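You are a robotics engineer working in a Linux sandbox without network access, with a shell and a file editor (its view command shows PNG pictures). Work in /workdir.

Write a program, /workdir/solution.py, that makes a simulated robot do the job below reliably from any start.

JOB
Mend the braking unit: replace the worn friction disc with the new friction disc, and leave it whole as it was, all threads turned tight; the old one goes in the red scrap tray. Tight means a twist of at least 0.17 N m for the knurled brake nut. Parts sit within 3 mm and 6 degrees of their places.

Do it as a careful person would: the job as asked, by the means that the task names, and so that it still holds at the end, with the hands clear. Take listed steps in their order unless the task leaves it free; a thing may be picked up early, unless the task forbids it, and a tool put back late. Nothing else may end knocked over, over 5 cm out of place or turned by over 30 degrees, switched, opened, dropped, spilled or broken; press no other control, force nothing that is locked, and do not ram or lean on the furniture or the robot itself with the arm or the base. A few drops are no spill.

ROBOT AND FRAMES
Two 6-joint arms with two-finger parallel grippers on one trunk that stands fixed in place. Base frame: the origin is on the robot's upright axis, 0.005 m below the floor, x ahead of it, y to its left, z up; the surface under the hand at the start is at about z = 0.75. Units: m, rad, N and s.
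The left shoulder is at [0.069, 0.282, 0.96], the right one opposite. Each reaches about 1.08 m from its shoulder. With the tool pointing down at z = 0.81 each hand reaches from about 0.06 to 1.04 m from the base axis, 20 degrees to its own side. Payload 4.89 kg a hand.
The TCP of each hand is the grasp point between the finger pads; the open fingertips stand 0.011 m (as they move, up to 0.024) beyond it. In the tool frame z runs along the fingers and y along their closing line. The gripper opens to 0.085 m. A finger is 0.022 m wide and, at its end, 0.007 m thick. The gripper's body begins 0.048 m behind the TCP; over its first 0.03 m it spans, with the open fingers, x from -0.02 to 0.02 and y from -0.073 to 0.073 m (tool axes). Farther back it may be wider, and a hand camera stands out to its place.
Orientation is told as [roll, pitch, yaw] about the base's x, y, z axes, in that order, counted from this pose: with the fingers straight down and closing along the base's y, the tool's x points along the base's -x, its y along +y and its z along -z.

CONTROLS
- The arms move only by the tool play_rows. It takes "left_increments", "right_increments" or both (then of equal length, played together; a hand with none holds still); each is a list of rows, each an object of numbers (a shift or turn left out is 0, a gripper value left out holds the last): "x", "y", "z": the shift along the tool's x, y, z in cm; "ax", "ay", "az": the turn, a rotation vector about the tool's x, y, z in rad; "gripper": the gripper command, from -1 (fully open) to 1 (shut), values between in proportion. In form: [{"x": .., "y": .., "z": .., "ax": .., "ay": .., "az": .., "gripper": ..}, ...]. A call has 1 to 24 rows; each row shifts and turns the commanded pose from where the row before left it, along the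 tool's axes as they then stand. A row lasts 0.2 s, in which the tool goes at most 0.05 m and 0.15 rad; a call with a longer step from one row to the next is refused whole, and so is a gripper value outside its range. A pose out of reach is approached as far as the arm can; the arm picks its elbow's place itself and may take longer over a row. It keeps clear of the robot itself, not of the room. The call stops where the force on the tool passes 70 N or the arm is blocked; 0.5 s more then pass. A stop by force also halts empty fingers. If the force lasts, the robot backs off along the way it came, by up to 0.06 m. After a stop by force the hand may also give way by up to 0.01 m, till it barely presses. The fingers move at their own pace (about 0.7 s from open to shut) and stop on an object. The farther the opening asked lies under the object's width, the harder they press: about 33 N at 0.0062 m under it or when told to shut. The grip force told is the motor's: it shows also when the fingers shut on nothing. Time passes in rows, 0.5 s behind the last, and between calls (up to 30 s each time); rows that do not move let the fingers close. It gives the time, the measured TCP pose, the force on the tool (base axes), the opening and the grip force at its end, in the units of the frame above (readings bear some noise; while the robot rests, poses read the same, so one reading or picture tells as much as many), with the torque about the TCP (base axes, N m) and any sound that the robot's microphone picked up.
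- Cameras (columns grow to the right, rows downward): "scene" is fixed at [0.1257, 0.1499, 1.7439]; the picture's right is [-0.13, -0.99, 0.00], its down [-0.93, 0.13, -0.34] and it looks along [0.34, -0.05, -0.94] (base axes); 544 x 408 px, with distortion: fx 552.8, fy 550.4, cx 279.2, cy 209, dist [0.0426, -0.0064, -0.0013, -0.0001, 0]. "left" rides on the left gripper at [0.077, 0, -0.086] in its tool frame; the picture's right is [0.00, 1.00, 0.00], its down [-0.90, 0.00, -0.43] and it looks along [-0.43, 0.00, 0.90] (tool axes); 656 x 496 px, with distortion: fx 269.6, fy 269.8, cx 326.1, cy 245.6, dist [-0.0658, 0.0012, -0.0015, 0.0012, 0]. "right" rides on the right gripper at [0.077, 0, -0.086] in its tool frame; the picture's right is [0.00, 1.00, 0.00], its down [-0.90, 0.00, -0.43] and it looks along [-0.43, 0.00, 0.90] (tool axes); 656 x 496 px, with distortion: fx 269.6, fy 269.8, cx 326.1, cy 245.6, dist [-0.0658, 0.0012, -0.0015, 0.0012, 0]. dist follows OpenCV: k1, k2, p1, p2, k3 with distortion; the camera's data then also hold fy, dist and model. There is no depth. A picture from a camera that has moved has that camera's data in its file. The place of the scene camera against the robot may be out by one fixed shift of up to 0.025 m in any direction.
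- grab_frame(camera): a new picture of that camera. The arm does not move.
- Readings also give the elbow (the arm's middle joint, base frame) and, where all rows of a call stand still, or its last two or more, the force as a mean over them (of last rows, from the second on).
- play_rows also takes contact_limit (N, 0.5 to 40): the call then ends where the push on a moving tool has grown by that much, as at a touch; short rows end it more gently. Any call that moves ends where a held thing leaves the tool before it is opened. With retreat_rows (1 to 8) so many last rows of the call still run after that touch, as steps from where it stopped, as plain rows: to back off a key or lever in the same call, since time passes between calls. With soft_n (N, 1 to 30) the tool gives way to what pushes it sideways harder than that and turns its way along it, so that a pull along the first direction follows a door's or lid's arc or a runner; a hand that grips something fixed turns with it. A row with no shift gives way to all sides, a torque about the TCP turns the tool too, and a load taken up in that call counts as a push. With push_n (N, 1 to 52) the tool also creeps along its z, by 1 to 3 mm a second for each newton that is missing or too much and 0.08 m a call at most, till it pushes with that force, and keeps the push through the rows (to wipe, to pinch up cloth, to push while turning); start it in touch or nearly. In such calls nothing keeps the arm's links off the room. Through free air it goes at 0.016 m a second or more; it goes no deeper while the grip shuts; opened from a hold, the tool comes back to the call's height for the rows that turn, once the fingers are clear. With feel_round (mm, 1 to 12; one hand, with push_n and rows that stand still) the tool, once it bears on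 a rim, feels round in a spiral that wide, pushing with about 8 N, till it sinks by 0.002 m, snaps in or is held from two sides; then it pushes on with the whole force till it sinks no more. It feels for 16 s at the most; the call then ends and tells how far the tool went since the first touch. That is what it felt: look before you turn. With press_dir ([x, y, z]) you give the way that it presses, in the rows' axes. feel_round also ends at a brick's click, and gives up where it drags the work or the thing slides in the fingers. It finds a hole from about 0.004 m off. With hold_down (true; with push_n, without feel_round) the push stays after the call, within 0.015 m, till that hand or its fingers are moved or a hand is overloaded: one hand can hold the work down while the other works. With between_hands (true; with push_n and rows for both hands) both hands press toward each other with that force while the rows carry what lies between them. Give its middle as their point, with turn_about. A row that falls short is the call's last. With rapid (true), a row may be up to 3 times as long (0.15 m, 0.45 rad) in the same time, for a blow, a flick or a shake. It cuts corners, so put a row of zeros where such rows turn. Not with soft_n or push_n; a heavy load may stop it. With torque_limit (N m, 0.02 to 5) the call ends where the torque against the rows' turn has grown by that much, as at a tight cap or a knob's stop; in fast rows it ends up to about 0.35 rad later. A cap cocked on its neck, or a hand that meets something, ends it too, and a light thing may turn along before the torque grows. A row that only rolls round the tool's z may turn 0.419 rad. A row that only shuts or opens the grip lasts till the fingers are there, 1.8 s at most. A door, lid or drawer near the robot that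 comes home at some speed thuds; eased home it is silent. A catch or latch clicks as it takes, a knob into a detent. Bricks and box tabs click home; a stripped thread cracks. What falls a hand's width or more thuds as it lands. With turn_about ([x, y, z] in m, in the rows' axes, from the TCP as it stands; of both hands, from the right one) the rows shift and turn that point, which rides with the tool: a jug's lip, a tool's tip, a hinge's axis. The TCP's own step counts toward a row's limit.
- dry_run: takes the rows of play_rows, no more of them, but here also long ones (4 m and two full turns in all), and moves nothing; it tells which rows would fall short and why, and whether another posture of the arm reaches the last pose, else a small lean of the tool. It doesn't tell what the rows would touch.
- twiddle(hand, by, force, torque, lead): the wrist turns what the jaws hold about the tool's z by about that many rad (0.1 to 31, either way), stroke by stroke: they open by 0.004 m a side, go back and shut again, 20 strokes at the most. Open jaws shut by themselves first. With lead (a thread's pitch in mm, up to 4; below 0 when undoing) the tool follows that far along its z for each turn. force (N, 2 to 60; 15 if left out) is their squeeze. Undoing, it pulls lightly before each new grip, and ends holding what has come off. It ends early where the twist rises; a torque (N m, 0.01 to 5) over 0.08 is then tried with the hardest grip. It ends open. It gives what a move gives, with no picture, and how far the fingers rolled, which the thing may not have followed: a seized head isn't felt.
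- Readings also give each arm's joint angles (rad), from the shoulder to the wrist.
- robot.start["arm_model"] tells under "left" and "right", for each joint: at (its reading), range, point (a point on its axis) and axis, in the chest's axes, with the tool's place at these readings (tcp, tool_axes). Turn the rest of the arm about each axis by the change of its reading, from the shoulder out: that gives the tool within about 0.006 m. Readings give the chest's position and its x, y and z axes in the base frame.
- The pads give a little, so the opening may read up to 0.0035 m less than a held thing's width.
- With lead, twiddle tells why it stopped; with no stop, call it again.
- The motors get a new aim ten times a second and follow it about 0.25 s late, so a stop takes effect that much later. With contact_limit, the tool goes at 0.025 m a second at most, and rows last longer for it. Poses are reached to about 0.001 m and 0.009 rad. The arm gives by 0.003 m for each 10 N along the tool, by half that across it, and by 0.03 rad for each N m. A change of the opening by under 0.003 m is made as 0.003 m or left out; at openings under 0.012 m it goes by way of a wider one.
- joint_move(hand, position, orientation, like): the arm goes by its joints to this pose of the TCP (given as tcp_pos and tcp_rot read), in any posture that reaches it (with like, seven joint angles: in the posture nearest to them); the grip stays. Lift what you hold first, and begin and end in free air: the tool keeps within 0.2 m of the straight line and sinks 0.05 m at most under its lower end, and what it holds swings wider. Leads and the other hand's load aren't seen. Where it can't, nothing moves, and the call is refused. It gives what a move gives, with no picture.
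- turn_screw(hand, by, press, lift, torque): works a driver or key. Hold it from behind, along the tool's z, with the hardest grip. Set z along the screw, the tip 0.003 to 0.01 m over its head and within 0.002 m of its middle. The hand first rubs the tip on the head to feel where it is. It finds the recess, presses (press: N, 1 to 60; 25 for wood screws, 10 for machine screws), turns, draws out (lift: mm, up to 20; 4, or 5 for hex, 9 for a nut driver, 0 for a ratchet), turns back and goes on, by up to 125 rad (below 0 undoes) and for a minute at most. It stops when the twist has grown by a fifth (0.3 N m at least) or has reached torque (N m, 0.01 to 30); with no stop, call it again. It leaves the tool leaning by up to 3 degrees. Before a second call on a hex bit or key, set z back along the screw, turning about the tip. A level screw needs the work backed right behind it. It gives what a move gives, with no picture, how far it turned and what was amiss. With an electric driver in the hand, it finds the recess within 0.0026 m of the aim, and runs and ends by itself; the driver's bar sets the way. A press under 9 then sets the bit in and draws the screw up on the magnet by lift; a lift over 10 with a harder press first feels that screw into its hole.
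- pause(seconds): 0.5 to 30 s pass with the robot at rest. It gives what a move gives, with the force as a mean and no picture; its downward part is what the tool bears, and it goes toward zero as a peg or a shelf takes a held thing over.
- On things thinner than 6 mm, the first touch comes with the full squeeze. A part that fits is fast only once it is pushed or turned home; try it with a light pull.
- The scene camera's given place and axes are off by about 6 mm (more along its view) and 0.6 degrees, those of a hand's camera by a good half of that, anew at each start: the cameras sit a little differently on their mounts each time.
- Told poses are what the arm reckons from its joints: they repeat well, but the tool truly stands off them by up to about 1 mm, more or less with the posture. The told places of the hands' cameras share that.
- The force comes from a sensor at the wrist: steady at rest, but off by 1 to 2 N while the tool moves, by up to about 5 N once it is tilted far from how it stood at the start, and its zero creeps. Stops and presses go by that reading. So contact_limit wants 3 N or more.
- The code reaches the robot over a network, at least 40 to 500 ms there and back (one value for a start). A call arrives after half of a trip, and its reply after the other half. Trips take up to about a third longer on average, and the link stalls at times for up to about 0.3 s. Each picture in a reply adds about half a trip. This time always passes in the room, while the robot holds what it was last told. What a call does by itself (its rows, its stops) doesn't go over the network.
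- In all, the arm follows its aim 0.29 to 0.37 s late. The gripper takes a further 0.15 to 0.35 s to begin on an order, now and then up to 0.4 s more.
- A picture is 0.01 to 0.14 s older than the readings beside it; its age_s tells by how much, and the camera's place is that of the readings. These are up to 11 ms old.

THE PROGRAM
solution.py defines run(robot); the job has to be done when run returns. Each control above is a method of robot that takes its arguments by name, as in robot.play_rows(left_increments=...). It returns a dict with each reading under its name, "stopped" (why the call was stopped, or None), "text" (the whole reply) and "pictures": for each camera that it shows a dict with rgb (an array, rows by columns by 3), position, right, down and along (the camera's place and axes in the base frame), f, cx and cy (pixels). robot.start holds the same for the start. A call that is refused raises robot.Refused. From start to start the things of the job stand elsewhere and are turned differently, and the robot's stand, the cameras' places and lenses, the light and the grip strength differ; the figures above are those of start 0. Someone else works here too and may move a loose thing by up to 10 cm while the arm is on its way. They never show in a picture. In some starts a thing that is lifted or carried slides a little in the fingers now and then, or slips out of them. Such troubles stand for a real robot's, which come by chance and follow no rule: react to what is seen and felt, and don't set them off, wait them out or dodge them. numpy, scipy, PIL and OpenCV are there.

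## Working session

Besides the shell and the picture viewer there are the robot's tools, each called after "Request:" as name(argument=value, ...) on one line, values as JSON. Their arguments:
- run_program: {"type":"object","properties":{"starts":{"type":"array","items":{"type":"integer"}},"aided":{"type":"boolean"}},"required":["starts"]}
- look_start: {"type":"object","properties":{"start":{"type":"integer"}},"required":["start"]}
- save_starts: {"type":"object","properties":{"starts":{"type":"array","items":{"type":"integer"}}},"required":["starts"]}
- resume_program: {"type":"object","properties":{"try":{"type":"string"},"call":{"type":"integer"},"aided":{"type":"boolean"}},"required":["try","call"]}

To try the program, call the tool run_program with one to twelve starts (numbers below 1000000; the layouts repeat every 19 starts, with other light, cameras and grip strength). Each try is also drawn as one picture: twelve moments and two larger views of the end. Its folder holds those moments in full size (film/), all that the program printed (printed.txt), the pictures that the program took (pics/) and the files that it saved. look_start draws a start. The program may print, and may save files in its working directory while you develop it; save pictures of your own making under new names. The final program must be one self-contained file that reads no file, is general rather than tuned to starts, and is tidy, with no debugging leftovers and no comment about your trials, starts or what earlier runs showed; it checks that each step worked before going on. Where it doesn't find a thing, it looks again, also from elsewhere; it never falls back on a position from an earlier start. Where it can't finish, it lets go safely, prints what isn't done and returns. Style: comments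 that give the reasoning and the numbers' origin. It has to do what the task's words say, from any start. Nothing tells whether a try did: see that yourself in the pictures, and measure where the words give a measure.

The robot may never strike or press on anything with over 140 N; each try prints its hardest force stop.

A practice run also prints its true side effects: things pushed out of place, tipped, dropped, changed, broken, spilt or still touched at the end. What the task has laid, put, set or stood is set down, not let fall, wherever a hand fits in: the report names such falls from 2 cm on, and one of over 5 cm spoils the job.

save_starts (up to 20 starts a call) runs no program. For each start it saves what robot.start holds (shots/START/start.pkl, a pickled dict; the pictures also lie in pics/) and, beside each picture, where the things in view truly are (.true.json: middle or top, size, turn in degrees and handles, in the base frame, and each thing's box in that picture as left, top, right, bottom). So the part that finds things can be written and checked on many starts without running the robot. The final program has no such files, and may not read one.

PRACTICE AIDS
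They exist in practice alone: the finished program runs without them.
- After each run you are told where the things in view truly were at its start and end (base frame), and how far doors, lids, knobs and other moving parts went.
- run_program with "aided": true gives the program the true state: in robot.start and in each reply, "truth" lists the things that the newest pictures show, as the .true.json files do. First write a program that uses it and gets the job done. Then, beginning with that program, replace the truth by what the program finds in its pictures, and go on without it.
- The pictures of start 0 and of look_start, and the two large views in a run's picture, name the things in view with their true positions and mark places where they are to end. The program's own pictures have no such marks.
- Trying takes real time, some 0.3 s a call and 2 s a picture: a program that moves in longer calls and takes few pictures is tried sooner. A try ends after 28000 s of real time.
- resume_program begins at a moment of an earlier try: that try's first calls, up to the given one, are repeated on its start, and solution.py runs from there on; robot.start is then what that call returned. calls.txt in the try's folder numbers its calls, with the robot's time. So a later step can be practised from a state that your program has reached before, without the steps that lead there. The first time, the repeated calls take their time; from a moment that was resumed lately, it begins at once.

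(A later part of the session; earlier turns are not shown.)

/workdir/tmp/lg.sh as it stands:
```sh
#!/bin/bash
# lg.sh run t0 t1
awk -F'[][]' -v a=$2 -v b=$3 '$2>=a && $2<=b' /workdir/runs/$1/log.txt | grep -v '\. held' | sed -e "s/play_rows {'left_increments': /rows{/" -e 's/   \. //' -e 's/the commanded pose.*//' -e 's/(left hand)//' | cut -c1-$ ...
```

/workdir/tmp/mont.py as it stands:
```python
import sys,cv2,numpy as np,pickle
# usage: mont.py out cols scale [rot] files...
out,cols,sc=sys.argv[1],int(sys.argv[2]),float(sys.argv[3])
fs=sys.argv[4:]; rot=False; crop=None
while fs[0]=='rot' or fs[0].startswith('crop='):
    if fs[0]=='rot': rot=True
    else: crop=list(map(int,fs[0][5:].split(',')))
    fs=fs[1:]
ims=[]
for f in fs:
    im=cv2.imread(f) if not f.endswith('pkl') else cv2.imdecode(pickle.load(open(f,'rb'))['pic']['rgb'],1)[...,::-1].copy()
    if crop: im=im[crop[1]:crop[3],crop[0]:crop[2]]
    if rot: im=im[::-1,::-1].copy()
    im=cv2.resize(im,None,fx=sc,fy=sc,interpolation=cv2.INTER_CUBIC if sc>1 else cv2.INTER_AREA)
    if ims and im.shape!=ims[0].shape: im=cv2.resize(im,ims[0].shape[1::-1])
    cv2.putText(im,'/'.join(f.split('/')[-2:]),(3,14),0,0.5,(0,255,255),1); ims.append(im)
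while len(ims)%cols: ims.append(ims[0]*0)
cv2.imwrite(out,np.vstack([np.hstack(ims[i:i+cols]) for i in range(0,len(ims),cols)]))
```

View /workdir/tmp/m.png

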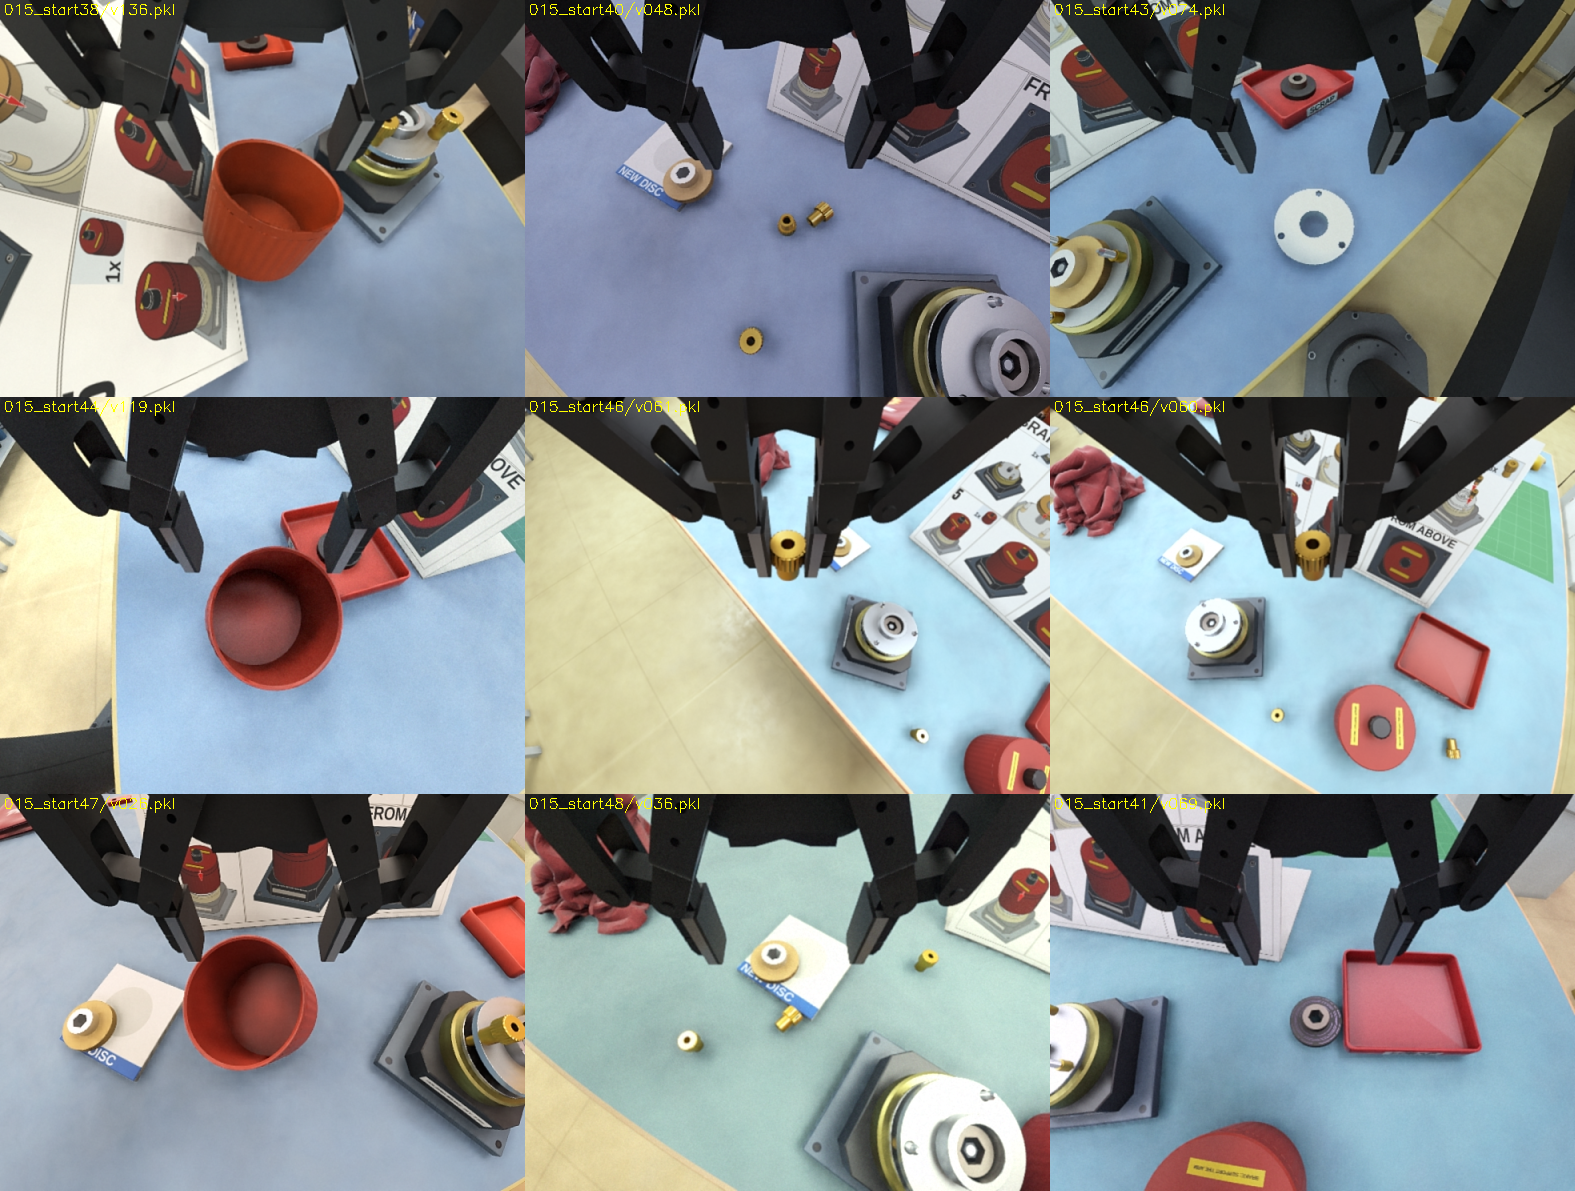

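```bash
cd /workdir && for r in 38:745:880 38:1117:1260 50:635:900 50:1260:1480 41:1100:1160; do IFS=: read a b c <<< $r; echo == $a; tmp/lg.sh 015_start$a $b $c 200| grep -v 'rows\|view v\|unit True'; done; grep -h "left the tool" runs/015_*/log.txt | cut -c1-250; python3 tmp/mont.py tmp/m.png 2 0.8 rot runs/015_start38/v087.pkl runs/015_start38/v088.pkl runs/015_start38/v105.pkl runs/015_start50/v053.pkl
```

```text
== 38
[745] PRINT HARNESS drop ('the pressure plate', True) hand from unit [-0.011 -0.035  0.154]
[745] PRINT fit the pressure plate: the pressure plate has slipped out of the fingers
[752] seated the pressure plate False [0.39] ERR [ 10.2 120.4  65.1] yaw 7.1 truetilt 14
[765] search the pressure plate [('[0.4446 0.0212 0.754 ] y-62.0 t13.8', [0.83, 0.95, 0.95], 'ERR [0.5 0.  0.8] yaw -0.0 truetilt 14')]
[800] inspect the pressure plate True [0.4442 0.0206 0.7531] y-62.2 t13.6 [0.94, 0.96, 0.78] ERR [ 0.1 -0.5 -0.2] yaw -0.2 truetilt 14
[800] grasp the pressure plate [0.     0.     0.0304] y30.2 t0.0 0.042 hand [0.444  0.0135 0.7826] y-31.9 t13.6 room 0.0042
[820] grip the pressure plate slid False [-0.0007 -0.0001 -0.0306] y-30.6 t0.0 q [0.78] ERR [-0.1 -0.1 -0.1] yaw -0.0 truetilt 0
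[832] seated the pressure plate True [0.78] ERR [ 0.2 -0.5  0.1] yaw 0.1 truetilt 0
[832] === done fit the pressure plate real 809
[834] rise nut 1 None [0.07]
[847] inspect nut 1 True [ 0.4081 -0.0197  0.7426] y-18.2 t0.0 [0.87, 0.94, 0.91] ERR [ 0.1 -0.7 -0.4] yaw -0.0 truetilt 0
[847] grasp nut 1 [0.     0.     0.0338] y-15.0 t0.0 0.02 hand [ 0.4081 -0.0197  0.7764] y-33.2 t0.0 room 0.0105
[856] PRINT fit and tighten nut 1: the fingers met something beside nut 1
[867] rise nut 1 None [0.07]
[880] inspect nut 1 True [ 0.4079 -0.0195  0.743 ] y-12.8 t0.0 [0.84, 0.94, 0.86] ERR [-0.1 -0.5 -0. ] yaw -0.0 truetilt 0
[880] grasp nut 1 [0.     0.     0.0338] y-60.0 t0.0 0.02 hand [ 0.4079 -0.0195  0.7768] y-72.8 t0.0 room 0.0109
== 38
[1117] rise nut 2 -0.26 [0.95]
[1117] PRINT nut 2 is down and holds 0.22 N m
[1117] === done fit and tighten nut 2 real 1125
[1119] rise nut 3 None [0.06]
[1132] search nut 3 [('[ 0.3912 -0.0504  0.754 ] y-40.8 t90.0', [0.73, 0.69, 0.92], 'ERR [ 0.7 -0.6  2. ] yaw 0.0 truetilt 90')]
[1159] inspect nut 3 True [ 0.3905 -0.0506  0.7535] y-41.0 t90.0 [0.9, 0.86, 0.87] ERR [-0.1 -0.8  1.5] yaw 0.0 truetilt 90
[1164] grasp nut 3 [-0.0089 -0.0143  0.02  ] y58.1 t90.0 0.02 hand [ 0.4096 -0.0447  0.7703] y17.0 t0.0 room 0.0044
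[1177] placing nut 3 53 hand [0.6456 0.4686 0.7692] y-146.9 t0.0 part [0.6627 0.4798 0.7527] y155.0 t90.0
[1188] grip nut 3 slid False [-0.021  -0.0002 -0.0165] y-58.1 t90.0 q [0.76] ERR [0.8 0.3 0.9] yaw -0.0 truetilt 89
[1210] inspect nut 3 True [0.6609 0.4796 0.7541] y158.5 t90.0 [0.61, 0.82, 0.59] ERR [-0.  -0.5  2.1] yaw 0.0 truetilt 90
[1217] grasp nut 3 [-0.0094 -0.0132  0.0301] y54.8 t41.2 0.02 hand [0.6356 0.4631 0.7703] y-146.8 t48.8 room 0.0039
[1232] placing nut 3 50 hand [ 0.3977 -0.0108  0.7737] y-37.7 t41.2 part [ 0.4102 -0.0204  0.7431] y-92.5 t0.0
[1241] grip nut 3 slid False [-0.0086 -0.0003 -0.0334] y-54.8 t41.3 q [0.92] ERR [-1.2  1.1  0.3] yaw -0.0 truetilt 1
== 50
[635] PRINT HARNESS drop ('the new disc', True) hand from unit [0.034 0.117 0.155]
[635] PRINT fit the new disc: the new disc has slipped out of the fingers
[659] search the new disc [('[0.8477 0.3682 0.7699] y180.0 t180.0', [0.39, 0.68, 0.8], 'ERR [-0.3  0.2  1.9] yaw -24.0 truetilt 180')]
[692] inspect the new disc True [0.8476 0.3691 0.7692] y166.0 t180.0 [0.85, 0.86, 0.67] ERR [-0.4  1.1  1.2] yaw 22.0 truetilt 180
[700] grasp the new disc [-0.0043 -0.016  -0.0007] y75.0 t131.2 0.058 hand [0.8312 0.372  0.7699] y170.2 t48.7 room 0.0016
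[720] placing the new disc 18 hand [0.7007 0.0343 0.7931] y-35.9 t41.3 part [0.7018 0.0335 0.7774] y-110.9 t90.0
[734] grip the new disc slid False [-0.0094  0.0004 -0.0128] y-75.3 t131.2 q [0.58] ERR [-0.4  2.4 -0.1] yaw 14.9 truetilt 90
[758] search the new disc [('[0.6977 0.0259 0.7779] y-120.1 t90.0', [0.64, 0.8, 0.66], 'ERR [-0.2  1.1  0.9] yaw 5.9 truetilt 90')]
[758] inspect the new disc True [0.6977 0.0259 0.7779] y-120.1 t90.0 [0.64, 0.8, 0.66] ERR [-0.2  1.1  0.9] yaw 5.9 truetilt 90
[791] grasp the new disc [-0.0021 -0.0213  0.023 ] y84.3 t90.0 0.028 hand [0.7164 0.0124 0.7993] y-35.9 t0.1 room 0.029
[807] placing the new disc 17 hand [0.7265 0.4178 0.799 ] y-153.2 t0.0 part [0.7475 0.4284 0.7774] y122.5 t90.0
[816] grip the new disc slid False [-0.0238  0.0001 -0.0217] y-83.9 t90.0 q [0.57] ERR [0.8 1.1 1.5] yaw 4.6 truetilt 91
[843] inspect the new disc True [0.7458 0.4313 0.7779] y106.6 t90.0 [0.68, 0.9, 0.62] ERR [-0.1  0.7  0.9] yaw -11.4 truetilt 90
[851] grasp the new disc [ 0.0015 -0.0075  0.0362] y-78.8 t41.2 0.028 hand [0.7137 0.4145 0.7856] y27.7 t48.8 room 0.0078
[869] placing the new disc 7 hand [0.7026 0.033  0.7838] y144.1 t41.3 part [0.7083 0.0288 0.7479] y-137.1 t0.0
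[878] grip the new disc slid True [ 0.0177 -0.0001 -0.0336] y78.9 t41.2 q [0.72] ERR [-0.6  1.  -1.2] yaw -29.0 truetilt 1
[878] placing the new disc 7 hand [0.7011 0.0339 0.7848] y144.1 t41.2 part [0.7083 0.0288 0.7479] y-137.0 t0.0
== 50
[1261] PRINT HARNESS drop ('nut 1', True) hand from unit [0.026 0.026 0.156]
[1261] PRINT fit and tighten nut 1: nut 1 has slipped out of the fingers
[1270] rise nut 1 None [0.11]
[1286] search nut 1 [('[ 0.818  -0.0447  0.7602] y-23.3 t90.0', [0.0, 0.92, 0.94], 'ERR [-0.8  3.2  2.2] yaw -0.0 truetilt 90')]
[1320] inspect nut 1 True [ 0.8181 -0.0465  0.7583] y-24.2 t90.0 [0.89, 0.67, 0.89] ERR [-0.7  1.5  0.3] yaw 0.0 truetilt 90
[1327] grasp nut 1 [ 0.0078 -0.0149  0.02  ] y-62.5 t90.0 0.02 hand [ 0.8169 -0.0265  0.7752] y-86.7 t0.1 room 0.0039
[1343] placing nut 1 37 hand [0.7196 0.0133 0.7749] y-6.6 t0.0 part [0.7389 0.011  0.758 ] y55.9 t90.0
[1352] grip nut 1 slid False [ 0.02   -0.0001 -0.0169] y62.5 t90.0 q [0.77] ERR [-0.3  1.   0.5] yaw 0.0 truetilt 90
[1378] inspect nut 1 True [0.739  0.0101 0.7591] y57.1 t90.0 [0.66, 0.81, 0.82] ERR [-0.9  1.7  1.1] yaw -0.0 truetilt 90
[1386] grasp nut 1 [ 0.0071 -0.0146  0.0301] y116.1 t41.2 0.02 hand [0.709  0.0137 0.7753] y173.2 t48.8 room 0.0036
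[1406] placing nut 1 31 hand [ 0.7806 -0.017   0.7789] y-22.1 t41.3 part [ 0.796  -0.0232  0.7484] y-138.2 t0.0
[1419] grip nut 1 slid False [-0.0076  0.     -0.0339] y-116.1 t41.3 q [0.89] ERR [-1.4  1.6  0.4] yaw 0.0 truetilt 1
[1445] inspect nut 1 True [ 0.7968 -0.0239  0.7484] y-146.1 t0.0 [0.89, 0.91, 0.92] ERR [-0.2  1.1  0.4] yaw -0.0 truetilt 0
[1445] grasp nut 1 [0.     0.     0.0338] y120.0 t0.0 0.02 hand [ 0.7968 -0.0239  0.7822] y-26.1 t0.0 room 0.011
[1471] grip nut 1 slid False [ 0.0002 -0.0002 -0.0334] y-120.0 t0.0 q [0.87] ERR [ 0.2  1.  -0.4] yaw 0.0 truetilt 1
== 41
[1117] inspect nut 1 True [0.7412 0.309  0.7375] y-107.4 t0.0 [0.88, 0.96, 0.93] ERR [ 0.2  0.  -0.5] yaw 0.0 truetilt 0
[1117] grasp nut 1 [0.     0.     0.0338] y105.0 t0.0 0.02 hand [0.7412 0.309  0.7713] y-2.4 t0.0 room 0.0105
[1138] grip nut 1 slid True [-0.0001  0.0006 -0.0314] y-105.0 t0.1 q [0.85] ERR [ 0.1 -1.   0.2] yaw 0.0 truetilt 0
[1138] PRINT fit and tighten nut 1: nut 1 has slid in the fingers
[1138] placing nut 1 28 hand [0.7398 0.3083 0.7694] y1.9 t0.1 part [0.7398 0.3089 0.738 ] y-103.1 t0.0
[1146] grip nut 1 slid False [-0.      0.0006 -0.0314] y-105.0 t0.1 q [0.83] ERR [ 0.  -0.  -0.5] yaw -0.0 truetilt 0
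[130]    . play_rows {'left_increments': 12, 'contact_limit': 36} [0.47, 0.0398, 0.9414] [-0.001, 0.0, -0.492] F [0.1, 0.3, -0.1] Tz 0.0 gap 0.0 26.4 q6 0.014 ['heard: pop', 'stopped in row 7 (left hand): the held thing left the tool; the commanded p
[980]    . play_rows {'left_increments': 5} [0.7307, -0.0989, 0.9013] [-0.002, 0.004, -0.506] F [-0.4, 0.2, 0.7] Tz 0.04 gap 0.0316 0.0 q6 -0.009 ['stopped in row 5 (left hand): the held thing left the tool; the commanded pose is now the measured one
[2140]    . play_rows {'left_increments': 6} [0.7617, -0.0128, 0.8998] [0.002, 0.85, 3.033] F [0.4, 0.2, -0.5] Tz 0.05 gap 0.0 26.1 q6 -2.899 ['heard: thud', 'stopped in row 6 (left hand): the held thing left the tool; the commanded pose is now the m
```

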